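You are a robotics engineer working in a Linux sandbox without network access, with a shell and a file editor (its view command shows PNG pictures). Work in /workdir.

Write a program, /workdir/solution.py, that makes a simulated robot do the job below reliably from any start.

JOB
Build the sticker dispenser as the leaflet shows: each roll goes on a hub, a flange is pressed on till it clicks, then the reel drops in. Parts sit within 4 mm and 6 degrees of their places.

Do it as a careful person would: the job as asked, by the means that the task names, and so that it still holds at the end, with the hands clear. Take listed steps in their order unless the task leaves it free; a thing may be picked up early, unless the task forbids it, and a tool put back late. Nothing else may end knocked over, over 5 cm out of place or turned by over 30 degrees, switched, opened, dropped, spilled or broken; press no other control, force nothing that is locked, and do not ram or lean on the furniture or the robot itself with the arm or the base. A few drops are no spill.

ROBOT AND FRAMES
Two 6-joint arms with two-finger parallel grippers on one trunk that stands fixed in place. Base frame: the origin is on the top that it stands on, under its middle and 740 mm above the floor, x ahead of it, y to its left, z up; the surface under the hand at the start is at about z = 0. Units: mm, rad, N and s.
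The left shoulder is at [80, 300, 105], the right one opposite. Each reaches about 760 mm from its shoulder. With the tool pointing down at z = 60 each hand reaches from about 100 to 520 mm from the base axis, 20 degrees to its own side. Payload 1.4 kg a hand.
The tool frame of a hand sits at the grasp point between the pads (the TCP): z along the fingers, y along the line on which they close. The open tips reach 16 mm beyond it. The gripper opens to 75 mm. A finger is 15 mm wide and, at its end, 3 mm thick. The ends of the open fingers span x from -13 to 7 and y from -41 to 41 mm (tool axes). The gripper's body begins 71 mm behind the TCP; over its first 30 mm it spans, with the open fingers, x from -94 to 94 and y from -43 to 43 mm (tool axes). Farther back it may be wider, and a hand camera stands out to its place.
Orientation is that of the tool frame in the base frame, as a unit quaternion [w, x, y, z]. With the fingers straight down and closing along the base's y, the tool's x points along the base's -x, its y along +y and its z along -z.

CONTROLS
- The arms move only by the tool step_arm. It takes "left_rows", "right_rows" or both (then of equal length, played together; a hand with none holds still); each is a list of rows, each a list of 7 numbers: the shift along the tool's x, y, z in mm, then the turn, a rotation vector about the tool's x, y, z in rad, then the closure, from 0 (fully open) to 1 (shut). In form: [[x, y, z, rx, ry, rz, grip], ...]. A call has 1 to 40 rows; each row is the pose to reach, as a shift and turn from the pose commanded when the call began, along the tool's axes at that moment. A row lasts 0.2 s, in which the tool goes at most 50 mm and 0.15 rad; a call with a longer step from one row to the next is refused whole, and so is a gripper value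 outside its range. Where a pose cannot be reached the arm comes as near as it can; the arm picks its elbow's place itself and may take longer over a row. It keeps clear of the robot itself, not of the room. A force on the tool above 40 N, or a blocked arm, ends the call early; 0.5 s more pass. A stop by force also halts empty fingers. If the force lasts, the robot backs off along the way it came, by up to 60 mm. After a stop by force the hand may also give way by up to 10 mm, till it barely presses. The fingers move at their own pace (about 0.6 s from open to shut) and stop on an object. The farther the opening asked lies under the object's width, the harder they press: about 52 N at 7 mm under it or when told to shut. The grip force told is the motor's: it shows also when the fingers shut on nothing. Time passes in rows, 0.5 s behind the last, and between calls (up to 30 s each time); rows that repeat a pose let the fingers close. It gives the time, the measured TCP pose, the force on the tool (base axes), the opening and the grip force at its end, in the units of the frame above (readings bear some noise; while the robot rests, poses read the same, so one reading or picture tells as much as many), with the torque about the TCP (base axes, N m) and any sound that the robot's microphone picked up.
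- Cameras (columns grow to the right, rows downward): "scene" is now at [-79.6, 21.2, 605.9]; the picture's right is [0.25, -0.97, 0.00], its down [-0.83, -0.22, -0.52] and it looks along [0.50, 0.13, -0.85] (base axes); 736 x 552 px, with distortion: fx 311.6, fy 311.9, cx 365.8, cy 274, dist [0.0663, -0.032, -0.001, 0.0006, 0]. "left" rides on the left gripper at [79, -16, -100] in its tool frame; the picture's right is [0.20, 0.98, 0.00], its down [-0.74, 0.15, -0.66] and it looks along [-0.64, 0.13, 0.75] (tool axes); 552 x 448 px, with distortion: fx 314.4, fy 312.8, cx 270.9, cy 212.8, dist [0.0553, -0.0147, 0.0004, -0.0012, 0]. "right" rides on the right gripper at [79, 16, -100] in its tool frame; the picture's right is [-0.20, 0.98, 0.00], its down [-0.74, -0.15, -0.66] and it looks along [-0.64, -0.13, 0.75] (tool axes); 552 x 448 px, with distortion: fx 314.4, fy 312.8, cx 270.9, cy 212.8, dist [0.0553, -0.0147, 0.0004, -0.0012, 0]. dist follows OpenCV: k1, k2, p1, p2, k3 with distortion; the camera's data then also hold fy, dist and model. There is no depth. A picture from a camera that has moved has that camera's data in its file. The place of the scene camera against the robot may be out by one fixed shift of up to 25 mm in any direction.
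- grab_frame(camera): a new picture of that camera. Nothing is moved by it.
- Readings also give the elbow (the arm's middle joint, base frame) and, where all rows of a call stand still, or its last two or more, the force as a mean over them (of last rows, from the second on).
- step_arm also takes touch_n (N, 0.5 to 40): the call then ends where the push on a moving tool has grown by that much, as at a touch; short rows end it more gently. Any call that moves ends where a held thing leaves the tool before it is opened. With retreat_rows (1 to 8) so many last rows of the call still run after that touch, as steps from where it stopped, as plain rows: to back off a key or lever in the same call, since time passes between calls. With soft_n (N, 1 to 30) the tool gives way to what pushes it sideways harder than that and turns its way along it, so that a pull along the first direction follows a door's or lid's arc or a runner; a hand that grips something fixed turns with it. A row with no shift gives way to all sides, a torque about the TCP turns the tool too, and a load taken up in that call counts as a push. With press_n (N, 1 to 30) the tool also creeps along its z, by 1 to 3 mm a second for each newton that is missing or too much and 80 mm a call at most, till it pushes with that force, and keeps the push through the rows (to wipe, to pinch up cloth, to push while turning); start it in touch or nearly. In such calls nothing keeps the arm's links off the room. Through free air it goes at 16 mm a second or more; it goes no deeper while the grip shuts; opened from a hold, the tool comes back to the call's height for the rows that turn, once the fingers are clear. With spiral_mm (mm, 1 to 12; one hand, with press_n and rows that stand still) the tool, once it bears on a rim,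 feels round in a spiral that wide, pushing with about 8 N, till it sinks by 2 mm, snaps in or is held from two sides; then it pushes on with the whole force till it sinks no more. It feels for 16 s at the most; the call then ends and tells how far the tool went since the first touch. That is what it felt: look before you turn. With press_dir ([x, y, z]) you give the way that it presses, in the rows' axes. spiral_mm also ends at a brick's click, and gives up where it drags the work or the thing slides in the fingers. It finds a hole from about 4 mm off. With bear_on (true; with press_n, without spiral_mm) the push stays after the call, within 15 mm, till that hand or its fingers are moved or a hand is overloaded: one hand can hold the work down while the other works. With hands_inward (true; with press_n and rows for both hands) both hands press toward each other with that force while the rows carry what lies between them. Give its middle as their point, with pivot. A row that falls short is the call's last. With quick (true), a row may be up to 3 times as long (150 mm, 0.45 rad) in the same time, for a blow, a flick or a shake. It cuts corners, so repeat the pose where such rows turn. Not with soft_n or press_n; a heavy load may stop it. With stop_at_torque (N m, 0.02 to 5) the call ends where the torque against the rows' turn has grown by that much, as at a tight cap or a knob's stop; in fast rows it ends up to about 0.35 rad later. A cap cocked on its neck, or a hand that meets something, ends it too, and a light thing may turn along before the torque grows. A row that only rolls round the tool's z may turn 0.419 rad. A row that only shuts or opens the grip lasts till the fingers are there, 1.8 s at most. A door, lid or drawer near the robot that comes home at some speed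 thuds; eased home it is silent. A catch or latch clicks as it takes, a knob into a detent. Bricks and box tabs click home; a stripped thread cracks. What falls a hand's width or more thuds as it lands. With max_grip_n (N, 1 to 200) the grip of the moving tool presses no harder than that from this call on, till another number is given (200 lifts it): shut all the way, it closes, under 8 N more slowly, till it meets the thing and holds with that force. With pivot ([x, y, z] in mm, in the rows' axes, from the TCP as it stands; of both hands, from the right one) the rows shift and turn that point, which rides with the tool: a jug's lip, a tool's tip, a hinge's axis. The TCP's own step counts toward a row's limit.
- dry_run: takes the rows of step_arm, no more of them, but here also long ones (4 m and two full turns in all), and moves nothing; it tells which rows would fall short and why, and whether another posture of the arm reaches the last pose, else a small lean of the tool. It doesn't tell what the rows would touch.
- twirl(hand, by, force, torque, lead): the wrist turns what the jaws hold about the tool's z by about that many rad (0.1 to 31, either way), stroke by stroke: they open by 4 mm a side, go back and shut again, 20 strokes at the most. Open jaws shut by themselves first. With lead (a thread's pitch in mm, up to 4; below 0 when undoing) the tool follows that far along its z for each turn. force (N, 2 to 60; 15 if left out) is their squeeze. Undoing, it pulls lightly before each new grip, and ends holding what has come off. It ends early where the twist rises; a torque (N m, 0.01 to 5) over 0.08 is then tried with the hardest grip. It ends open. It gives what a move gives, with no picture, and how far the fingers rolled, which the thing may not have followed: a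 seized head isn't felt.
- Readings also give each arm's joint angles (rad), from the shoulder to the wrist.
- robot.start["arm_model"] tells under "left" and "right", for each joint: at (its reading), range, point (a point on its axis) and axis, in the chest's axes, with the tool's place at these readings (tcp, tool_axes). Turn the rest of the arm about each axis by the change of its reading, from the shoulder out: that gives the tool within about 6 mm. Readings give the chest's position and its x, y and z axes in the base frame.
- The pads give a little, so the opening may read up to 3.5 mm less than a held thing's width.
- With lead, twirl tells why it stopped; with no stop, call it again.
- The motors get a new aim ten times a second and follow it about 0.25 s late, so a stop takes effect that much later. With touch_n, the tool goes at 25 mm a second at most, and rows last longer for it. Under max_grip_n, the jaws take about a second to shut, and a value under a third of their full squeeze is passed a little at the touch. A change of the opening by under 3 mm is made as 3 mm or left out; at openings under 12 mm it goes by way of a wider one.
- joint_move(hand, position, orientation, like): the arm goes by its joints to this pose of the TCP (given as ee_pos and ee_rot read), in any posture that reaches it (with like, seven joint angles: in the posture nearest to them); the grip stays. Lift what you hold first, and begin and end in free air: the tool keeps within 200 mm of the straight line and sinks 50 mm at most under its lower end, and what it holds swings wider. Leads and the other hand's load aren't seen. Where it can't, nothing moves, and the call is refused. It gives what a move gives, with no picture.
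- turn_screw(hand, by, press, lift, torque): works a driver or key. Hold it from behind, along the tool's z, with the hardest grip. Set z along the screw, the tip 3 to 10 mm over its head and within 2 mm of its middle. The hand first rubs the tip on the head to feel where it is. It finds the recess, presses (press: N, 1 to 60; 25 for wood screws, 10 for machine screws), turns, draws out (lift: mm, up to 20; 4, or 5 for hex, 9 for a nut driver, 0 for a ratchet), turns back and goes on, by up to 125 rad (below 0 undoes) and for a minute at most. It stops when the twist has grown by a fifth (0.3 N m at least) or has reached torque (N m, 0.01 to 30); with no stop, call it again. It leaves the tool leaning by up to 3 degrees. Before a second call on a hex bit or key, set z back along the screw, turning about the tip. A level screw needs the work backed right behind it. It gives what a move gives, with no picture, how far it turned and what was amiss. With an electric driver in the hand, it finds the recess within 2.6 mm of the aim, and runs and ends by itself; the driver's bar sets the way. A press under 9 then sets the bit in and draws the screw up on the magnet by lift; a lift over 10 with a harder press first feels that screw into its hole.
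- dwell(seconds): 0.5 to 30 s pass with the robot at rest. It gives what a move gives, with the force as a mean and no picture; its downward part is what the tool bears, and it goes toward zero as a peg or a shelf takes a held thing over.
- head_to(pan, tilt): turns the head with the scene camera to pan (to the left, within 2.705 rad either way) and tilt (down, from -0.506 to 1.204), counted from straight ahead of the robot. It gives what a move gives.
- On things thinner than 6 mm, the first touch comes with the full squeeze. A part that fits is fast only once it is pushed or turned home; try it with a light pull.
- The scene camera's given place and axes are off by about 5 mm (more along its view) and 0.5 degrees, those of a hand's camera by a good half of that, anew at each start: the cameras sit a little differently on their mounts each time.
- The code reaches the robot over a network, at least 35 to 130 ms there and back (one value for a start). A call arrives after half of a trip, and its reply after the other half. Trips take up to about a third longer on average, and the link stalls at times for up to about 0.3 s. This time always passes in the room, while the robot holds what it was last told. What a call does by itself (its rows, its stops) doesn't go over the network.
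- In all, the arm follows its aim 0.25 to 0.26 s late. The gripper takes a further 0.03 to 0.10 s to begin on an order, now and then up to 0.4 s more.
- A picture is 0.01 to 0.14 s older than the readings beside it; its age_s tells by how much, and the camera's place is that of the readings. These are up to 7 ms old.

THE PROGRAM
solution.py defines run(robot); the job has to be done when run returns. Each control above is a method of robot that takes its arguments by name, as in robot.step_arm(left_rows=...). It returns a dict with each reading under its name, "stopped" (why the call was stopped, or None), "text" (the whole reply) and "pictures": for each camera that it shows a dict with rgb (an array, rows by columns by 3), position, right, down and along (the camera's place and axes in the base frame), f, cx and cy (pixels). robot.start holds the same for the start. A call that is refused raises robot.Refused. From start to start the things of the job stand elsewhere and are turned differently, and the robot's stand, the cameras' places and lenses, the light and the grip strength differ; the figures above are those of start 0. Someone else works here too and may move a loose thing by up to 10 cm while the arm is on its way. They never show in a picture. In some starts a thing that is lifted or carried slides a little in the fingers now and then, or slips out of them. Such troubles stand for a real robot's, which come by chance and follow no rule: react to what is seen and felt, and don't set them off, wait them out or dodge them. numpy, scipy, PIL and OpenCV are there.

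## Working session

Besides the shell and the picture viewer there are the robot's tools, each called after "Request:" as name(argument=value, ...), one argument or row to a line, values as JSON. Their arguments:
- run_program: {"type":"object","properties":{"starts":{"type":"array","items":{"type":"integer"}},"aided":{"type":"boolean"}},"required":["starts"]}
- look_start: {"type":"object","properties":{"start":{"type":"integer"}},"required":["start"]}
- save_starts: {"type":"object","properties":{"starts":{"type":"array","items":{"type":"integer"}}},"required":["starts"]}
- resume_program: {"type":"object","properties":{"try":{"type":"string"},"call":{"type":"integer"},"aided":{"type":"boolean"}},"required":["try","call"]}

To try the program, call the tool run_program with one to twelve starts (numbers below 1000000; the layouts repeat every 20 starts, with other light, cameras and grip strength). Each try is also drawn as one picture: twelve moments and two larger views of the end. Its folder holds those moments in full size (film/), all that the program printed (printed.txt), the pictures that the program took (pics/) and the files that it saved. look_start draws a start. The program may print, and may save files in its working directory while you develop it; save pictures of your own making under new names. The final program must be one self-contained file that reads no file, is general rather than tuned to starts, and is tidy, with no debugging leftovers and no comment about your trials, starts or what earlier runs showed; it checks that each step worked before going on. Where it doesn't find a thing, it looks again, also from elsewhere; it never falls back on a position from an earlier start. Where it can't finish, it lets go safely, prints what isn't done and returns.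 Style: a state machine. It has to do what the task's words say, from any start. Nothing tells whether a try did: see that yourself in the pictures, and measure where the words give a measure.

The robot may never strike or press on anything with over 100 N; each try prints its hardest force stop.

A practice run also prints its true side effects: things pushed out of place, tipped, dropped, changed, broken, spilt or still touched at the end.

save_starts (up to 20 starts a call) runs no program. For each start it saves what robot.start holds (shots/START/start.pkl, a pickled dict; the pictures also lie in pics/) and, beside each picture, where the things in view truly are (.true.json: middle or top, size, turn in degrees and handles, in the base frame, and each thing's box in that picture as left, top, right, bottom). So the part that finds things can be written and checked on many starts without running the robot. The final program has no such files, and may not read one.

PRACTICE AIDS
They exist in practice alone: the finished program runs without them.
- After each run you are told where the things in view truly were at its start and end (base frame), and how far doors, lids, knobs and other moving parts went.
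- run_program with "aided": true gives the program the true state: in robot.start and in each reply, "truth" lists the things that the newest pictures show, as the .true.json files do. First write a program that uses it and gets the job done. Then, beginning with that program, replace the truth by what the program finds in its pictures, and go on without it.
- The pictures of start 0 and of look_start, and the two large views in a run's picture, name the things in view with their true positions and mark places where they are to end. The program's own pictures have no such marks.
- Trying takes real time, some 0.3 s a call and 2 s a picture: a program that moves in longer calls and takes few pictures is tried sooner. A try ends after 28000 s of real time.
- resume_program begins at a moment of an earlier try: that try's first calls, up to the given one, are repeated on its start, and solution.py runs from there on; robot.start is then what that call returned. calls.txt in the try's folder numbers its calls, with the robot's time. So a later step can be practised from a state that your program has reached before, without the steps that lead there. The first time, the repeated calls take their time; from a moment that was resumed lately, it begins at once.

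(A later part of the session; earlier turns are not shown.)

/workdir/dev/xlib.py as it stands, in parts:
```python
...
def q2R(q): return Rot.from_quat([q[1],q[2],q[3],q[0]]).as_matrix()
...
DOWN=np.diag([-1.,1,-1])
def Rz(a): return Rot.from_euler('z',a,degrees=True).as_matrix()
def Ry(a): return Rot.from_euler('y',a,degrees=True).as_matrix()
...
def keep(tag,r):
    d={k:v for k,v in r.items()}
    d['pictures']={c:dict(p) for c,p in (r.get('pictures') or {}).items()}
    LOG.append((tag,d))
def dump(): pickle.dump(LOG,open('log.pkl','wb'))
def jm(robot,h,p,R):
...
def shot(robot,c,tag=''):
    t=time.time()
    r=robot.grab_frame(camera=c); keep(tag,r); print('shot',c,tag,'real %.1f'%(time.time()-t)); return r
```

```bash
cd /workdir; ls -R runs/003_start0; cut -c1-700 runs/003_start0/printed.txt | head -70; cat runs/003_start0/calls.txt | cut -c1-200
```

```text
runs/003_start0:
calls.txt
film
film.png
log.pkl
pics
printed.txt
solution.py

runs/003_start0/film:
00_0s.png
01_0s.png
02_0s.png
03_0s.png
04_0s.png
05_0s.png
06_3s.png
07_3s.png
08_3s.png
09_3s.png
10_3s.png
11_3s.png

runs/003_start0/pics:
000_left.json
000_left.png
000_right.json
000_right.png
000_scene.json
000_scene.png
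003_left.json
003_left.png
005_right.json
005_right.png
007_right.json
007_right.png
010_right.json
010_right.png
012_right.json
012_right.png
015_right.json
015_right.png
017_right.json
017_right.png
/workdir/runs/003_start0 ['.link', 'solution.py', 'printed.txt', 'pics'] 2 ['Refused', '__class__', '__delattr__', '__dict__', '__dir__', '__doc__', '__eq__', '__firstlineno__', '__format__', '__ge__', '__getattr__', '__getattribute__', '__getstate__', '__gt__', '__hash__', '__init__', '__init_subclass__', '__le__', '__lt__', '__module__', '__ne__', '__new__', '__reduce__', '__reduce_ex__', '__repr__', '__setattr__', '__sizeof__', '__static_attributes__', '__str__', '__subclasshook__', '__weakref__', '_answer', '_n', 'start']
0.6174254417419434 t: 1.0
left_ee_pos: [396.9, 295.1, 147.5]
left_ee_rot: [-0.008, 0.002, 1.0, -0.003]
left_force: [8.3, -0.2, 2.9]
left_wrist_torque: [0.03, 0.09, -0.07]
left_finger_gap: 74.9
left_grip_force: 0.0
left_joint angles: [0.01, 0.457, 0.0, 1.175, 1.525, 1.566, 0.009]
left_elbow: [197.0, 299.1, 342.2]
right_ee_pos: [398.9, -297.0, 142.2]
right_ee_rot: [-0.016, -0.001, 1.0, 0.002]
right_force: [-2.3, -0.1, -1.4]
right_wrist_torque: [-0.01, -0.07, 0.02]
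right_finger_gap: 74.9
right_grip_force: 0.1
right_joint angles: [0.007, 0.482, 0.0, 1.164, 1.531, 1.567, 0.005]
right_elbow: [202.0, -299.2, 339.0]
right hand out of reach, approached as far as the arm can: row 1 (row 1: joint 4 at its end (1 is at the shoulder); short by 16.0 mm and 0.0 rad)
left joints allow a turn about the tool's z of: [0.0, 0.0]
right joints allow a turn about the tool's z of: [2.094, -2.094]
chest position: [0.0, -0.0, 104.9]
chest axes: [[1.0, 0.0, 0.0], [0.0, 1.0, 0.0], [0.0, 0.0, 1.0]]
head pan, tilt: [0.258, 1.023]
{'stopped': <class 'NoneType'>, 'text': <class 'str'>, 't': <class 'float'>, 'left_ee_pos': <class 'list'>, 'left_ee_rot': <class 'list'>, 'left_force': <class 'list'>, 'left_wrist_torque': <class 'list'>, 'left_finger_gap': <class 'float'>, 'left_grip_force': <class 'float'>, 'left_joint angles': <class 'list'>, 'left_elbow': <class 'list'>, 'right_ee_pos': <class 'list'>, 'right_ee_rot': <class 'list'>, 'right_force': <class 'list'>, 'right_wrist_torque': <class 'list'>, 'right_finger_gap': <class 'float'>, 'right_grip_force': <class 'float'>, 'right_joint angles': <class 'list'>, 'right_elbow': <class 'list'>, 'right hand out of reach, approached as far as the arm can': <class 'str'>, "le
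[]
refused left [400. 300. 200.] it found no way there; nothing moved
shot left a real 0.6
taken
dict_keys(['stopped', 'text', 'taken', 'truth', 'pictures'])
[{'name': 'dispenser base', 'centre': [375.0, 130.0, 52.0], 'size': [220.0, 120.0, 85.0], 'yaw': -90.0, 'tilt': 0, 'foot_top_z': [9.0, 94.0]}, {'name': 'side cheek', 'centre': [440.0, 330.0, 49.0], 'size': [10.0, 90.0, 79.0], 'yaw': 180.0, 'tilt': 0, 'foot_top_z': [9.0, 88.0]}, {'name': 'reel hub', 'centre': [335.0, 315.0, 55.0], 'size': [58.0, 58.0, 88.0], 'yaw': 90.0, 'tilt': 0, 'foot_top_z': [11.0, 99.0]}, {'name': 'yellow sticker roll', 'centre': [372.0, -219.0, 28.0], 'size': [54.0, 54.0, 42.0], 'yaw': 35.0, 'tilt': 18, 'foot_top_z': [-3.0, 60.0]}, {'name': 'side cheek', 'centre': [440.0, -70.0, 49.0], 'size': [10.0, 90.0, 79.0], 'yaw': 180.0, 'tilt': 0, 'foot_top_z': [9.0, 88.0]}, {'na
refused right [520 140 230] it found no way there; nothing moved
shot right leaf real 0.4
refused right [520 140 150] it found no way there; nothing moved
shot right leaf real 0.4
refused right [500 140 230] it found no way there; nothing moved
refused right [520  30 230] it found no way there; nothing moved
shot right leaf real 0.4
refused right [520  30 150] it found no way there; nothing moved
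shot right leaf real 0.4
refused right [500  30 230] it found no way there; nothing moved
refused right [520 -80 230] it found no way there; nothing moved
shot right leaf real 0.5
jm right [520 -80 150] err [-2.5 -0.6  4.7] [ 0.3 -0.5  0.4] q [0.475, 0.949, 0.0, 0.304, 1.482, 1.763, 0.429] F [2.7, 2.0, 0.3] None t 2.9 real 0.8
shot right leaf real 0.5
refused right [500 -80 230] it found no way there; nothing moved
refused right [ 400. -300.  200.] it found no way there; nothing moved
1 1.0 s step_arm
2 1.1 s grab_frame
3 1.1 s grab_frame
4 1.2 s grab_frame
5 1.4 s grab_frame
6 1.4 s grab_frame
7 1.6 s grab_frame
8 2.9 s joint_move
9 3.0 s grab_frame
```

```bash
cd /workdir && cat > dev/kin.py <<'EOF'
import numpy as np
SIDE={'left':1.0,'right':-1.0}
LO=np.array([-2.583,-1.536,0.035,-1.536,0.035,-2.059]); HI=np.array([3.019,2.059,3.054,1.536,3.107,2.059])
UPPER,FORE,BEND,WRIST,HAND,CRANK=264.0,252.24,0.2402,73.9,166.4,44.0
def rz(a):
    c,s=np.cos(a),np.sin(a); return np.array([[c,-s,0],[s,c,0],[0,0,1.]])
def ry(a):
    c,s=np.cos(a),np.sin(a); return np.array([[c,0,s],[0,1,0],[-s,0,c]])
def rx(a):
    c,s=np.cos(a),np.sin(a); return np.array([[1,0,0],[0,c,-s],[0,s,c]])
def fk(h,q):
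    s=SIDE[h]
    A=rz(-s*q[0]); p=np.array([60,300*s,105.])+A@[20,0,0]
    p=p+A@ry(q[1])@[0,0,UPPER]
    p=p+A@ry(q[1]+q[2]-BEND)@[0,0,FORE]
    R=A@ry(q[1]+q[2]+q[3]); p=p+R@[0,0,WRIST]
    R=R@rx(-s*(q[4]-np.pi/2))@rz(-s*q[5])
    return p+R@[CRANK,0,HAND],R
def ik(h,p,R):
    s=SIDE[h]
    w=p-R@[CRANK,0,HAND]-[60,300*s,105.]
    az=np.arctan2(w[1],w[0]); A=rz(az); L=A.T@R; z=L[:,2]
    pitch=np.arctan2(z[0],z[2])
    if pitch<-1: pitch+=2*np.pi
    side=np.arcsin(np.clip(-z[1],-1,1))
    M=(ry(pitch)@rx(side)).T@L; roll=np.arctan2(M[1,0],M[0,0])
    u=np.hypot(w[0],w[1])-20-WRIST*np.sin(pitch); v=w[2]-WRIST*np.cos(pitch)
    c=(u*u+v*v-UPPER**2-FORE**2)/(2*UPPER*FORE)
    if abs(c)>1: return None
    e=np.arccos(c); q1=np.arctan2(u,v)-np.arctan2(FORE*np.sin(e),UPPER+FORE*np.cos(e))
    return np.array([-s*az,q1,e+BEND,pitch-q1-e-BEND,np.pi/2-s*side,-s*roll])
def margin(h,p,R):
    q=ik(h,p,R)
    return -1 if q is None else float(min((q-LO).min(),(HI-q).min()))
EOF
cat > /tmp/t.py <<'EOF'
import sys; sys.path.insert(0,'dev')
from kin import *; from xlib import *
import pickle
for s in [0,3,13,16,7]:
    d=pickle.load(open(f'shots/{s}/start.pkl','rb'))
    for h in SIDE:
        q=np.array(d['arm_model'][h]['at'])[[0,1,3,4,5,6]]
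        p,R=fk(h,q); print(s,h,np.round(p-d[h+'_ee_pos'],1),np.round(Rot.from_matrix(R@q2R(d[h+'_ee_rot']).T).as_rotvec(),3),np.round(ik(h,p,R)-q,4), d[h+'_ee_pos'], d['chest position'])
print(fk('right',[0.475, 0.949, 0.304, 1.482, 1.763, 0.429]), Ry(-25)@DOWN)
for tilt in (0,10,20,30,45,60,90):
    row=[]
    for r in range(100,700,50):
        zs=[z for z in range(0,600,5) if margin('left',np.array([60+r,300,z]),Ry(-tilt)@DOWN)>0.03]
        row.append('%d:%s'%(r,('%d-%d'%(zs[0],zs[-1])) if zs else '-'))
    print(tilt,*row)
for s in range(20):
    d=pickle.load(open(f'shots/{s}/start.pkl','rb')); c=d['pictures']
    print(s,d['left_ee_pos'],d['right_ee_pos'],c['scene']['position'],c['scene']['f'],c['left']['f'],c['left']['rgb'].shape,c['scene']['rgb'].shape,d['head pan, tilt'])
EOF
python3 /tmp/t.py
```

```text
0 left [ 0. -0.  0.] [ 0.001  0.001 -0.   ] [-0. -0.  0. -0.  0. -0.] [397.1, 296.5, 109.7] [0.0, -0.0, 104.9]
0 right [-0.1 -0.2 -0.1] [-0.     0.001 -0.   ] [-0. -0.  0. -0.  0. -0.] [397.8, -296.6, 118.1] [0.0, -0.0, 104.9]
3 left [ 0.1  0.  -0.1] [-0. -0.  0.] [ 0.  0. -0.  0.  0.  0.] [219.1, 616.1, 109.2] [-0.1, 0.0, 104.9]
3 right [-0.2  0.   0.1] [-0.001  0.002 -0.001] [ 0.  0.  0. -0.  0.  0.] [397.3, -296.5, 118.7] [-0.1, 0.0, 104.9]
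13 left [ 0.1  0.  -0.1] [ 0.001 -0.001  0.   ] [ 0. -0.  0. -0.  0.  0.] [398.4, 296.8, 124.2] [0.1, 0.1, 104.9]
13 right [-0.  -0.  -0.2] [ 0.001 -0.001  0.   ] [ 0. -0.  0. -0.  0.  0.] [158.7, -535.8, 125.2] [0.1, 0.1, 104.9]
16 left [ 0.2 -0.   0.1] [-0. -0. -0.] [-0.  0. -0. -0.  0. -0.] [393.9, 297.1, 122.7] [-0.0, 0.2, 105.2]
16 right [-0.1  0.1  0. ] [0.002 0.001 0.   ] [-0.  0. -0.  0.  0. -0.] [159.1, -540.1, 124.3] [-0.0, 0.2, 105.2]
7 left [0.1 0.1 0.1] [ 0.002 -0.001  0.   ] [ 0.  0. -0. -0.  0.  0.] [398.0, 296.5, 109.5] [0.1, 0.1, 105.1]
7 right [ 0.  -0.1 -0. ] [-0.001  0.001 -0.001] [-0.  0. -0.  0.  0. -0.] [397.6, -296.2, 117.9] [0.1, 0.1, 105.1]
(array([517.21192339, -80.41005254, 155.40656222]), array([[-0.90156292, -0.00738833,  0.43258493],
       [-0.00451753,  0.99996043,  0.0076637 ],
       [-0.43262443,  0.00495509, -0.90156062]])) [[-0.90630779  0.          0.42261826]
 [ 0.          1.          0.        ]
 [-0.42261826  0.         -0.90630779]]
0 100:0-140 150:0-160 200:0-170 250:0-170 300:0-160 350:0-140 400:0-105 450:0-45 500:- 550:- 600:- 650:-
10 100:0-160 150:0-185 200:0-205 250:0-210 300:0-205 350:0-190 400:0-165 450:0-125 500:0-45 550:- 600:- 650:-
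20 100:0-180 150:0-220 200:0-240 250:0-250 300:0-250 350:0-240 400:0-225 450:0-190 500:0-135 550:0-25 600:- 650:-
30 100:0-215 150:0-255 200:0-280 250:0-295 300:0-300 350:0-295 400:0-275 450:0-250 500:0-200 550:0-130 600:0-10 650:-
45 100:70-275 150:0-325 200:0-350 250:0-365 300:0-370 350:0-370 400:0-355 450:0-330 500:0-290 550:0-240 600:0-170 650:0-60
60 100:- 150:110-405 200:40-430 250:30-440 300:0-445 350:0-440 400:0-425 450:0-400 500:0-370 550:0-330 600:0-280 650:0-210
90 100:- 150:- 200:230-570 250:155-575 300:145-575 350:85-565 400:80-555 450:60-540 500:30-515 550:0-485 600:0-445 650:0-395
0 [397.1, 296.5, 109.7] [397.8, -296.6, 118.1] [-79.6  21.2 605.9] 311.6 314.4 (448, 552, 3) (552, 736, 3) [0.258, 1.023]
1 [397.4, 296.7, 111.0] [396.7, -296.9, 119.0] [-79.6  16.4 604.8] 376.0 314.4 (448, 552, 3) (552, 736, 3) [0.202, 1.035]
2 [396.3, 296.6, 110.1] [397.2, -297.1, 118.5] [-84.4 -28.8 603.8] 361.7 314.4 (448, 552, 3) (552, 736, 3) [-0.365, 1.047]
3 [219.1, 616.1, 109.2] [397.3, -296.5, 118.7] [-86.6  42.3 607.4] 335.4 314.4 (448, 552, 3) (552, 736, 3) [0.524, 1.004]
4 [396.9, 296.7, 110.1] [397.3, -296.6, 117.8] [-74.   36.  616.6] 325.7 314.4 (448, 552, 3) (552, 736, 3) [0.396, 0.901]
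5 [397.1, 296.5, 109.5] [397.3, -296.4, 117.4] [-74.4  23.4 611.4] 343.0 314.4 (448, 552, 3) (552, 736, 3) [0.267, 0.956]
6 [398.7, 296.4, 111.7] [398.4, -296.8, 126.2] [-74.3   0.9 608.4] 322.8 314.4 (448, 552, 3) (552, 736, 3) [0.01, 0.993]
7 [398.0, 296.5, 109.5] [397.6, -296.2, 117.9] [-81.3  16.8 603.5] 315.3 314.4 (448, 552, 3) (552, 736, 3) [0.209, 1.052]
8 [396.9, 296.7, 109.8] [397.1, -296.9, 118.4] [-73.2  -1.2 609.5] 362.5 314.4 (448, 552, 3) (552, 736, 3) [-0.016, 0.981]
9 [398.1, 296.7, 122.5] [398.3, -297.4, 127.0] [-79.   18.9 605.9] 319.6 314.4 (448, 552, 3) (552, 736, 3) [0.229, 1.023]
10 [396.5, 296.6, 110.5] [397.7, -297.3, 118.8] [-79.3   6.1 603.9] 333.9 314.4 (448, 552, 3) (552, 736, 3) [0.075, 1.047]
11 [398.0, 296.0, 101.4] [397.3, -297.3, 118.5] [-61.2  12.5 625.1] 329.9 314.4 (448, 552, 3) (552, 736, 3) [0.126, 0.813]
12 [396.0, 296.4, 114.2] [398.2, -296.7, 117.9] [-72.3   2.8 610.5] 307.3 314.4 (448, 552, 3) (552, 736, 3) [0.031, 0.969]
13 [398.4, 296.8, 124.2] [158.7, -535.8, 125.2] [-67.2 -20.7 618.9] 331.0 314.4 (448, 552, 3) (552, 736, 3) [-0.22, 0.876]
14 [392.8, 296.8, 102.0] [398.3, -297.1, 115.9] [-68.4  16.3 616.3] 302.9 314.4 (448, 552, 3) (552, 736, 3) [0.176, 0.902]
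15 [393.2, 296.3, 109.5] [398.8, -297.1, 116.7] [-69.5  18.  615.4] 331.4 314.4 (448, 552, 3) (552, 736, 3) [0.195, 0.913]
16 [393.9, 297.1, 122.7] [159.1, -540.1, 124.3] [-62.9 -20.  624.4] 329.1 314.4 (448, 552, 3) (552, 736, 3) [-0.204, 0.82]
17 [398.9, 296.3, 104.1] [397.5, -296.6, 118.1] [-68.3  -8.2 615.3] 330.0 314.4 (448, 552, 3) (552, 736, 3) [-0.089, 0.915]
18 [393.4, 296.6, 113.8] [394.6, -296.5, 121.4] [-79.3  15.7 604.9] 305.9 314.4 (448, 552, 3) (552, 736, 3) [0.192, 1.033]
19 [395.4, 296.9, 113.2] [397.4, -296.8, 118.6] [-78.7  13.8 605.3] 350.1 314.4 (448, 552, 3) (552, 736, 3) [0.168, 1.03]
```

```bash
cd /workdir && cat >> dev/xlib.py <<'EOF'
CAMP={'left':np.array([79,-16,-100.]),'right':np.array([79,16,-100.])}
def view_pose(h,target,dist,tilt,yaw,off=30):
    """tool tilted by tilt (deg, forward) and heading yaw; target at dist along a ray off deg from tool z"""
    R=Rz(yaw)@Ry(-tilt)@DOWN
    a=np.radians(off); s=1 if h=='left' else -1
    ray=np.array([-np.sin(a)*0.98,np.sin(a)*0.2*s,np.cos(a)])
    cam=np.array(target,float)-dist*(R@ray)
    return cam-R@CAMP[h],R
def heading(h,p):
    return np.degrees(np.arctan2(p[1]-(300 if h=='left' else -300),p[0]-60))
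def view(robot,h,target,dist,tilt,yaw=None,off=30,tag=''):
    if yaw is None: yaw=heading(h,target)
    p,R=view_pose(h,target,dist,tilt,yaw,off)
    m=margin(h,p,R)
    if robot is None:
        print(tag,h,np.round(p),'margin %.2f'%m); return
    if m<0: print('skip',tag); return
    r=jm(robot,h,p,R)
    if r is None: return
    keep('pose',r); shot(robot,h,tag)
EOF
cat > dev/e2.py <<'EOF'
def plan(robot):
    view(robot,'right',[400,-250,0],330,25,tag='up')
    for y,z in ((-120,200),(-30,200),(-120,70),(-20,70)):
        view(robot,'right',[525+z*0.45,y,z],200,30,10,off=35,tag='leaf')
    view(robot,'right',[400,-250,0],330,25,tag='up')
    view(robot,'right',[440,-170,50],190,20,0,off=28,tag='cheek')
    view(robot,'right',[440,-170,50],190,15,35,off=25,tag='cheek')
    view(robot,'right',[440,-170,50],190,15,-30,off=25,tag='cheek')
    view(robot,'right',[327,-187,50],190,20,0,off=28,tag='hub')
    view(robot,'right',[327,-187,50],180,0,0,off=25,tag='hub')
    view(robot,'right',[223,-195,15],170,0,0,off=25,tag='flange')
    view(robot,'right',[431,-304,30],170,10,0,off=25,tag='roll')
    view(robot,'right',[375,30,40],260,25,40,off=22,tag='base')
    view(robot,'right',[375,-30,40],220,20,60,off=22,tag='base')
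    view(robot,'right',[254,-40,20],170,10,60,off=25,tag='bar')
    view(robot,'right',[400,-250,0],330,25,tag='up')
    view(robot,'left',[400,300,0],330,25,tag='up')
    for y,z in ((150,200),(60,200),(150,70),(60,70)):
        view(robot,'left',[525+z*0.45,y,z],200,30,-10,off=35,tag='leaf')
    view(robot,'left',[375,30,40],260,25,-40,off=22,tag='base')
    view(robot,'left',[375,30,60],200,20,-60,off=25,tag='base')
    view(robot,'left',[400,300,0],330,25,tag='up')
def run(robot):
    plan(robot); dump()
if __name__=='__main__': plan(None)
EOF
cat dev/kin.py dev/xlib.py dev/e2.py > solution.py; python3 solution.py
```

```text
up right [ 246. -256.  133.] margin 0.48
leaf right [ 554. -124.  239.] margin -1.00
leaf right [554. -34. 239.] margin -1.00
leaf right [ 495. -124.  109.] margin 0.73
leaf right [495. -24. 109.] margin 0.56
up right [ 246. -256.  133.] margin 0.48
cheek right [ 409. -168.  111.] margin 0.57
cheek right [ 425. -180.  120.] margin 0.41
cheek right [ 424. -161.  120.] margin 0.30
hub right [ 296. -185.  111.] margin 0.57
hub right [ 331. -188.  113.] margin 0.24
flange right [ 232. -197.   69.] margin 0.44
roll right [ 430. -306.   85.] margin 0.46
base right [316. -15. 161.] margin 0.50
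base right [356. -62. 137.] margin 0.46
bar right [255. -42.  75.] margin 0.55
up right [ 246. -256.  133.] margin 0.48
up left [247. 283. 133.] margin 0.47
leaf left [554. 154. 239.] margin -1.00
leaf left [554.  64. 239.] margin -1.00
leaf left [495. 154. 109.] margin 0.75
leaf left [495.  64. 109.] margin 0.64
base left [316.  75. 161.] margin 0.53
base left [359.  57. 135.] margin 0.46
up left [247. 283. 133.] margin 0.47
```

```bash
cd /workdir && sed -i 's/\[525+z\*0.45,y,z\],200,30,/[525+z*0.45,y,z],200,30 if z<100 else 48,/' dev/e2.py && cat dev/kin.py dev/xlib.py dev/e2.py > solution.py; python3 solution.py | grep leaf
```

```text
leaf right [ 545. -125.  218.] margin 0.77
leaf right [545. -35. 218.] margin 0.61
leaf right [ 495. -124.  109.] margin 0.73
leaf right [495. -24. 109.] margin 0.56
leaf left [545. 155. 218.] margin 0.80
leaf left [545.  65. 218.] margin 0.68
leaf left [495. 154. 109.] margin 0.75
leaf left [495.  64. 109.] margin 0.64
```

Request:
run_program(
  starts=[6],
)

```text
start 6: the program ran to its end; ended at 33 s after 50 calls; force stops 0; side effects: none; picture: runs/004_start6/film.png
truly, at the start (base frame, mm): dispenser base middle [375.0, 30.0, 52.0], turned -90.0 degrees; side cheek middle [440.0, 230.0, 49.0], turned 180.0 degrees; reel hub middle [373.0, 206.0, 53.0], turned 65.0 degrees; yellow sticker roll middle [431.0, -304.0, 30.0], turned -105.0 degrees; side cheek middle [440.0, -170.0, 49.0], turned 180.0 degrees; reel hub middle [327.0, -187.0, 53.0], turned -160.0 degrees; red sticker roll middle [428.0, 346.0, 30.0], turned 87.0 degrees; peel bar middle [254.0, 30.0, 23.0], turned -90.0 degrees; reel flange middle [241.0, 251.0, 15.0], turned -85.0 degrees; reel flange middle [223.0, -195.0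, 15.0], turned 73.0 degrees; yellow t-shirt middle [329.0, -528.0, 32.0], its own corners (two of the hem, then the upper outer ends) [[325.0, -449.0, 1.0], [333.0, -521.0, 1.0], [231.0, -577.0, 1.0], [406.0, -473.0, 1.0]], the middle of its top edge [307.0, -612.0, 5.0], 20% lying open; green work board middle [355.0, 30.0, 12.0], turned -90.0 degrees; duster middle [282.0, 595.0, 20.0], its own corners [[341.0, 618.0, 1.0], [401.0, 563.0, 24.0], [206.0, 548.0, 1.0], [282.0, 695.0, 1.0]], 23% lying open; sticker dispenser leaflet middle [625.0, 26.0, 133.0], turned -91.0 degrees
truly, at the end (base frame, mm): dispenser base middle [375.0, 30.0, 52.0], turned -90.0 degrees; side cheek middle [440.0, 230.0, 49.0], turned 180.0 degrees; reel hub middle [373.0, 206.0, 53.0], turned 65.0 degrees; yellow sticker roll middle [431.0, -304.0, 30.0], turned -105.0 degrees; side cheek middle [440.0, -170.0, 49.0], turned 180.0 degrees; reel hub middle [379.0, -233.0, 28.0], turned -118.0 degrees; red sticker roll middle [428.0, 346.0, 30.0], turned 87.0 degrees; peel bar middle [254.0, 30.0, 23.0], turned -90.0 degrees; reel flange middle [241.0, 251.0, 15.0], turned -85.0 degrees; reel flange middle [223.0, -195.0, 15.0], turned 73.0 degrees; green work board middle [355.0, 30.0, 12.0], turned -90.0 degrees; yellow t-shirt middle [329.0, -528.0, 32.0], its own corners (two of the hem, then the upper outer ends) [[325.0, -449.0, 1.0], [333.0, -521.0, 1.0], [231.0, -577.0, 1.0], [406.0, -473.0, 1.0]], the middle of its top edge [307.0, -612.0, 5.0], 20% lying open; duster middle [282.0, 595.0, 20.0], its own corners [[341.0, 618.0, 1.0], [401.0, 563.0, 24.0], [206.0, 548.0, 1.0], [282.0, 695.0, 1.0]], 23% lying open
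ot right hub real 0.5
jm right [ 232. -197.   69.] err [ 2.  -0.9  0.3] [-0.1 -0.2  0.3] q [0.443, -0.096, 0.0, 2.14, 1.096, 1.574, 0.438] F [5.3, 0.7, 1.5] None t 16.1 real 0.7
shot right flange real 0.7
jm right [ 430. -306.   85.] err [-2.6  0.3  0.1] [ 0.1  0.2 -0.2] q [-0.016, 0.384, 0.0, 1.508, 1.08, 1.567, -0.012] F [1.4, -0.9, 0.4] None t 17.4 real 1.2
shot right roll real 0.6
jm right [316. -15. 161.] err [-0.5  2.5 -2.6] [0.1 0.4 0.8] q [0.853, 0.206, 0.0, 1.48, 1.028, 1.627, 0.131] F [-0.7, -0.9, -3.3] None t 18.9 real 0.8
shot right base real 0.6
jm right [356. -62. 137.] err [ 0.5 -0.3  1.3] [ 0.1 -0.3 -0.1] q [0.661, 0.265, 0.0, 1.466, 1.08, 1.443, -0.363] F [-6.6, -3.7, -4.0] None t 20.0 real 0.6
shot right base real 0.6
jm right [255. -42.  75.] err [ 0.5  1.7 -0. ] [0.2 0.2 0.3] q [0.93, 0.222, 0.0, 1.761, 0.984, 1.546, -0.12] F [5.2, 4.5, 1.1] None t 21.1 real 0.6
shot right bar real 0.5
jm right [ 246. -256.  133.] err [3.9 1.4 2.3] [ 0.1 -0.8  0.5] q [0.255, -0.552, 0.0, 2.197, 1.047, 1.614, 0.091] F [1.5, 1.3, 2.1] None t 22.5 real 0.9
shot right up real 0.5
jm left [247. 283. 133.] err [0.5 0.  0.4] [ 0.   0.3 -0.2] q [0.106, -0.564, 0.0, 2.206, 1.07, 1.614, 0.094] F [2.7, 1.9, 3.4] None t 24.0 real 0.9
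shot left up real 0.6
jm left [545. 155. 218.] err [ 0.4  0.4 -0.8] [ 0.  -0.1  0.1] q [0.314, 0.36, 0.0, 1.216, 0.731, 1.677, 0.096] F [-4.4, 1.8, -2.7] None t 25.6 real 0.9
shot left leaf real 0.7
jm left [545.  65. 218.] err [-0.5 -0.4  0.8] [-0.  -0.2 -0.2] q [0.51, 0.541, 0.0, 0.937, 0.85, 1.815, 0.225] F [-6.5, 4.6, -4.5] None t 26.9 real 0.6
shot left leaf real 0.7
jm left [495. 154. 109.] err [ 0.5  0.5 -2.1] [0.2 0.2 0.4] q [0.34, 0.421, 0.0, 1.426, 0.784, 1.66, 0.15] F [-3.3, 0.2, -1.2] None t 28.1 real 0.7
shot left leaf real 0.5
jm left [495.  64. 109.] err [-0.7 -0.6  1.6] [-0.3 -0.1 -0.2] q [0.529, 0.579, 0.0, 1.171, 0.89, 1.742, 0.311] F [-8.0, 4.6, -3.1] None t 29.2 real 0.6
shot left leaf real 0.5
jm left [316.  75. 161.] err [ 0.6 -0.2  3.4] [-0.2 -0.3  0.5] q [0.724, 0.028, 0.0, 1.656, 1.012, 1.587, 0.03] F [1.6, 0.4, 0.7] None t 30.5 real 0.8
shot left base real 0.6
jm left [359.  57. 135.] err [-0.5  0.3  0.2] [ 0.  -0.1  0.2] q [0.67, 0.286, 0.0, 1.454, 1.075, 1.447, -0.353] F [-4.3, 3.4, -4.3] None t 31.6 real 0.7
shot left base real 0.6
jm left [247. 283. 133.] err [-0.4 -0.2  0.6] [-0.   0.5 -0.4] q [0.108, -0.564, 0.0, 2.204, 1.075, 1.613, 0.093] F [-1.3, -2.2, -0.8] None t 33.0 real 0.8
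shot left up real 0.7
```

```bash
cd /workdir && cat > dev/mont.py <<'EOF'
import sys,os
from PIL import Image,ImageDraw
def mont(files,out,cols=3,scale=1.0,rot=True):
    ims=[]
    for f in files:
        im=Image.open(f).convert('RGB')
        if rot and 'scene' not in f and 'film' not in f: im=im.rotate(180)
        im=im.resize((int(im.width*scale),int(im.height*scale)),Image.LANCZOS)
        ImageDraw.Draw(im).text((4,4),os.path.basename(f),fill=(255,0,255)); ims.append(im)
    w=max(i.width for i in ims); h=max(i.height for i in ims)
    W=Image.new('RGB',(w*cols,h*((len(ims)+cols-1)//cols)))
    for k,im in enumerate(ims): W.paste(im,((k%cols)*w,(k//cols)*h))
    W.save(out)
if __name__=='__main__':
    mont(sys.argv[4:],sys.argv[1],int(sys.argv[2]),float(sys.argv[3]))
EOF
ls runs/004_start6/pics/*.png | tr '\n' ' '; P=runs/004_start6/pics; python3 dev/mont.py pics/a.png 2 1.4 $P/038_left.png $P/040_left.png $P/042_left.png $P/044_left.png;  python3 dev/mont.py pics/b.png 2 1.4 $P/004_right.png $P/006_right.png $P/008_right.png $P/010_right.png
```

```text
runs/004_start6/pics/000_left.png runs/004_start6/pics/000_right.png runs/004_start6/pics/000_scene.png runs/004_start6/pics/002_right.png runs/004_start6/pics/004_right.png runs/004_start6/pics/006_right.png runs/004_start6/pics/009_right.png runs/004_start6/pics/011_right.png runs/004_start6/pics/013_right.png runs/004_start6/pics/015_right.png runs/004_start6/pics/018_right.png runs/004_start6/pics/020_right.png runs/004_start6/pics/022_right.png runs/004_start6/pics/024_right.png runs/004_start6/pics/027_right.png runs/004_start6/pics/029_right.png runs/004_start6/pics/031_right.png runs/004_start6/pics/033_right.png runs/004_start6/pics/035_right.png runs/004_start6/pics/038_right.png runs/004_start6/pics/040_left.png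 runs/004_start6/pics/042_left.png runs/004_start6/pics/045_left.png runs/004_start6/pics/047_left.png runs/004_start6/pics/049_left.png runs/004_start6/pics/051_left.png runs/004_start6/pics/053_left.png runs/004_start6/pics/056_left.png Traceback (most recent call last):
  File "/workdir/dev/mont.py", line 15, in <module>
    mont(sys.argv[4:],sys.argv[1],int(sys.argv[2]),float(sys.argv[3]))
    ~~~~^^^^^^^^^^^^^^^^^^^^^^^^^^^^^^^^^^^^^^^^^^^^^^^^^^^^^^^^^^^^^^
  File "/workdir/dev/mont.py", line 6, in mont
    im=Image.open(f).convert('RGB')
       ~~~~~~~~~~^^^
    fp = builtins.open(filename, "rb")
FileNotFoundError: [Errno 2] No such file or directory: 'runs/004_start6/pics/038_left.png'
Traceback (most recent call last):
  File "/workdir/dev/mont.py", line 15, in <module>
    mont(sys.argv[4:],sys.argv[1],int(sys.argv[2]),float(sys.argv[3]))
    ~~~~^^^^^^^^^^^^^^^^^^^^^^^^^^^^^^^^^^^^^^^^^^^^^^^^^^^^^^^^^^^^^^
  File "/workdir/dev/mont.py", line 6, in mont
    im=Image.open(f).convert('RGB')
       ~~~~~~~~~~^^^
FileNotFoundError: [Errno 2] No such file or directory: 'runs/004_start6/pics/008_right.png'
```

View /workdir/pics/a.png

```text
The path /workdir/pics/a.png does not exist. Please provide a valid path.
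```

View /workdir/pics/b.png

```text
The path /workdir/pics/b.png does not exist. Please provide a valid path.
```

```bash
cd /workdir; P=runs/004_start6/pics; python3 dev/mont.py pics/a.png 2 1.4 $P/042_left.png $P/045_left.png $P/047_left.png $P/049_left.png;  python3 dev/mont.py pics/b.png 2 1.4 $P/004_right.png $P/006_right.png $P/009_right.png $P/011_right.png
```

```text
(no output)
```

View /workdir/pics/a.png

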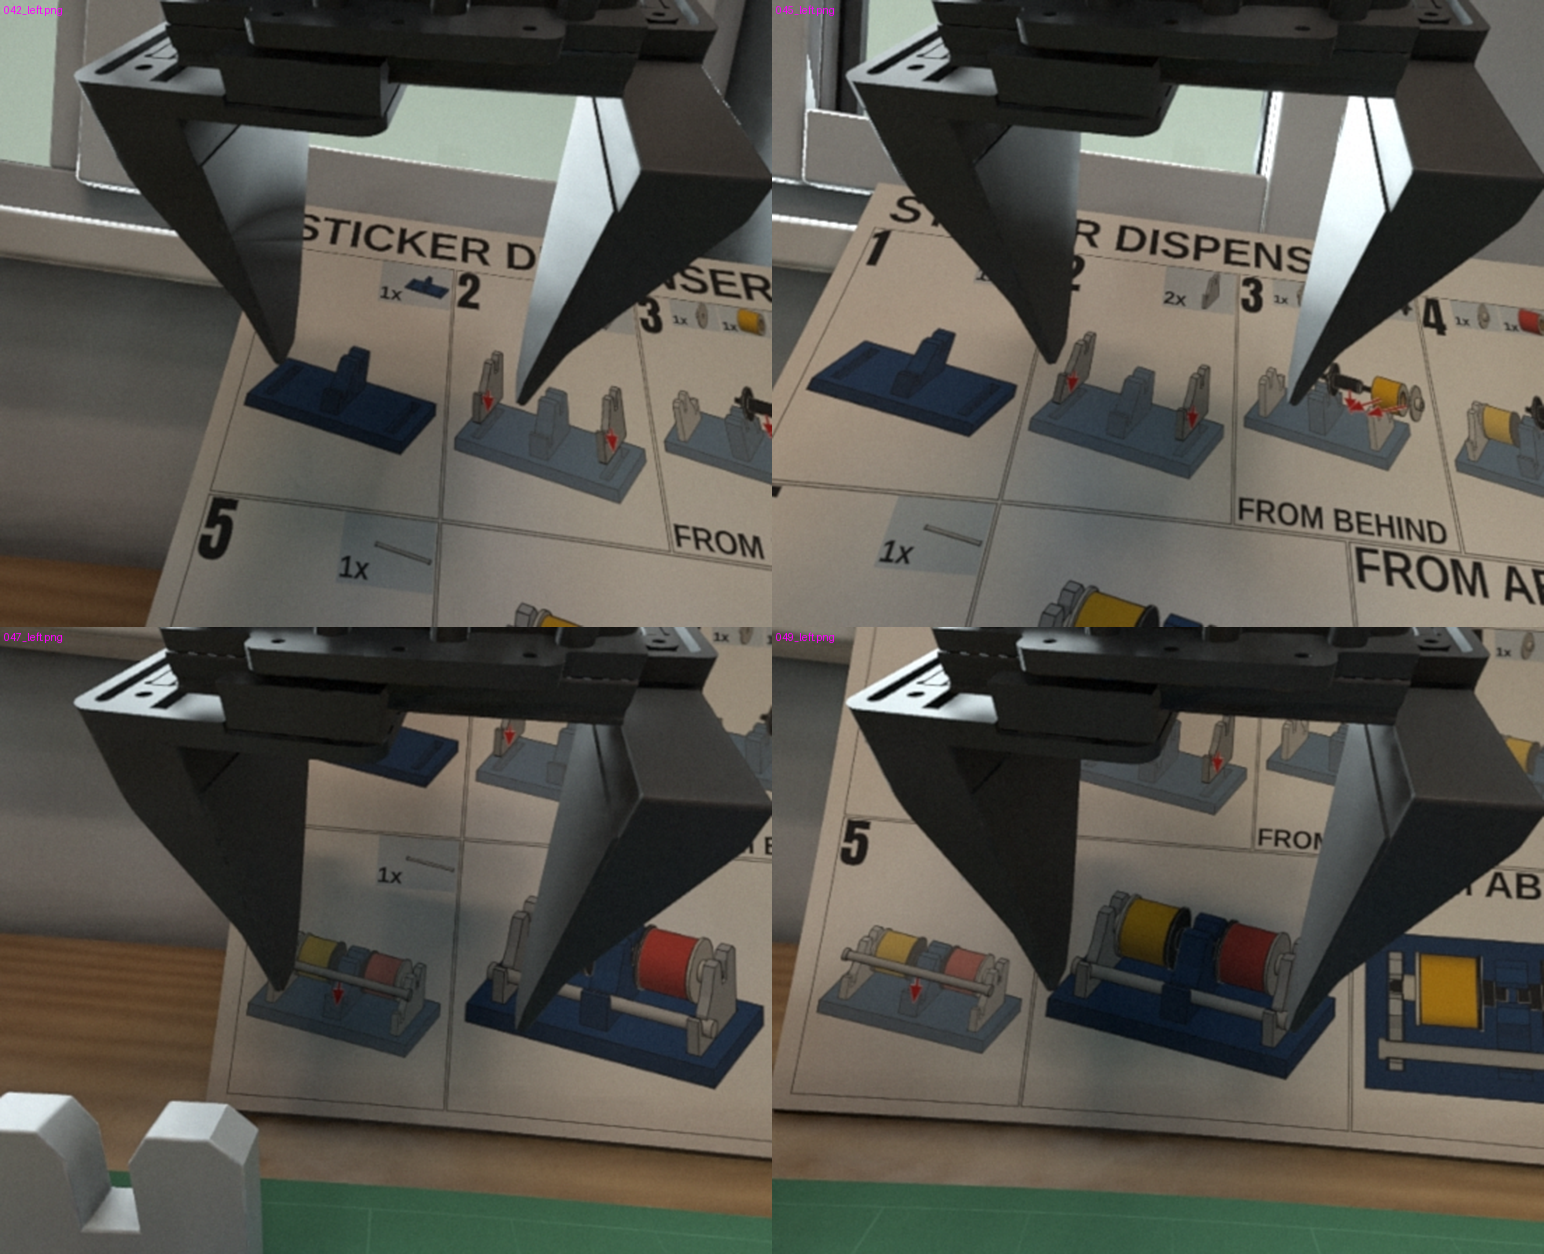

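View /workdir/pics/b.png

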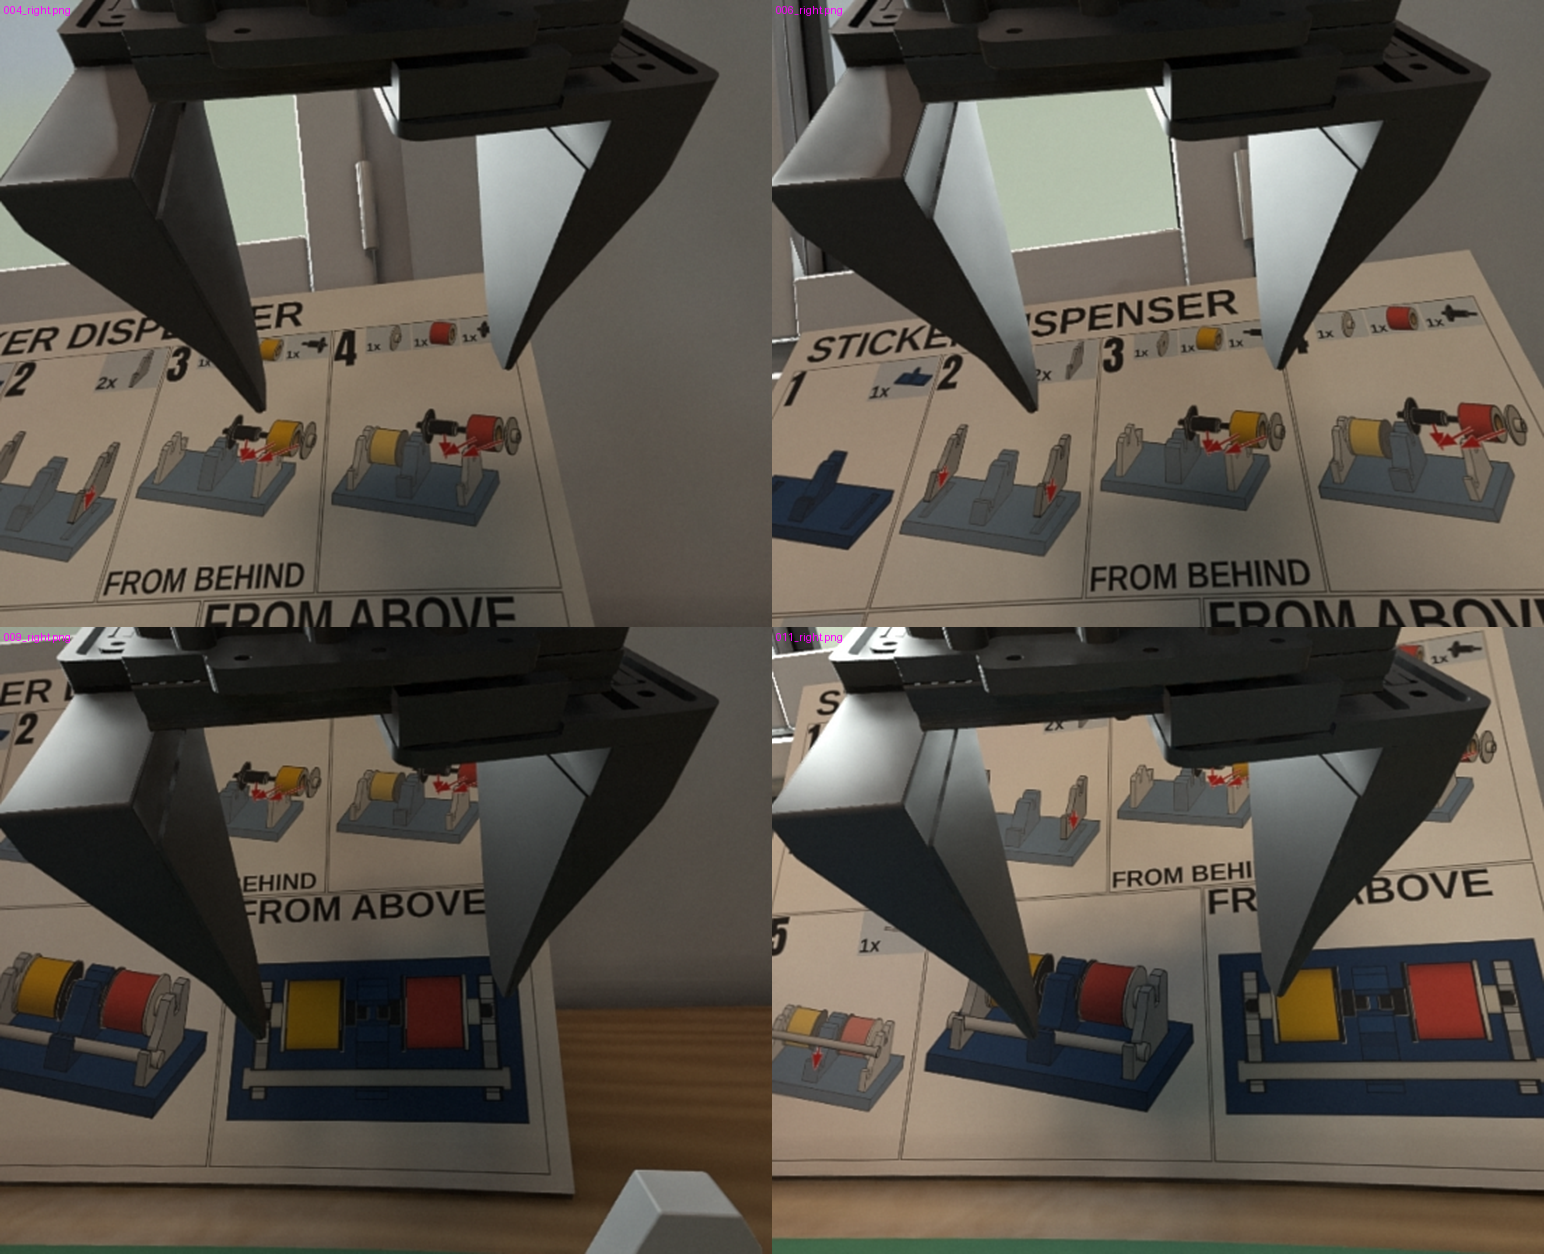

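```bash
cd /workdir; P=runs/004_start6/pics; python3 - <<'EOF'
import cv2,numpy as np,json
im=cv2.imread('runs/004_start6/pics/009_right.png'); j=json.load(open('runs/004_start6/pics/009_right.json'))
im2=cv2.imread('runs/004_start6/pics/011_right.png')
# corners in montage coordinates -> original
def c(x,y): return [552-x/1.4,448-(y-627)/1.4]
src=np.float32([c(229,966),c(521,956),c(529,1123),c(227,1119)])
S=6
dst=np.float32([[0,0],[220,0],[220,120],[0,120]])*S+60
out=cv2.warpPerspective(im,cv2.getPerspectiveTransform(src,dst),(220*S+120,120*S+120),flags=cv2.INTER_CUBIC)
out=cv2.convertScaleAbs(out,alpha=1.9)
for x in range(-110,111,10): cv2.putText(out,str(x),(int((x+110)*S+50),40),0,0.4,(0,0,255)); cv2.line(out,((x+110)*S+60,45),((x+110)*S+60,60),(0,0,255))
for y in range(-60,61,10): cv2.putText(out,str(y),(5,int((60-y)*S+64)),0,0.4,(0,0,255)); cv2.line(out,(45,(60-y)*S+60),(60,(60-y)*S+60),(0,0,255))
cv2.imwrite('pics/a.png',out)
EOF
python3 dev/mont.py pics/b.png 3 1.0 $P/015_right.png $P/018_right.png $P/020_right.png $P/022_right.png $P/024_right.png $P/027_right.png $P/029_right.png $P/031_right.png $P/033_right.png
```

```text
(no output)
```

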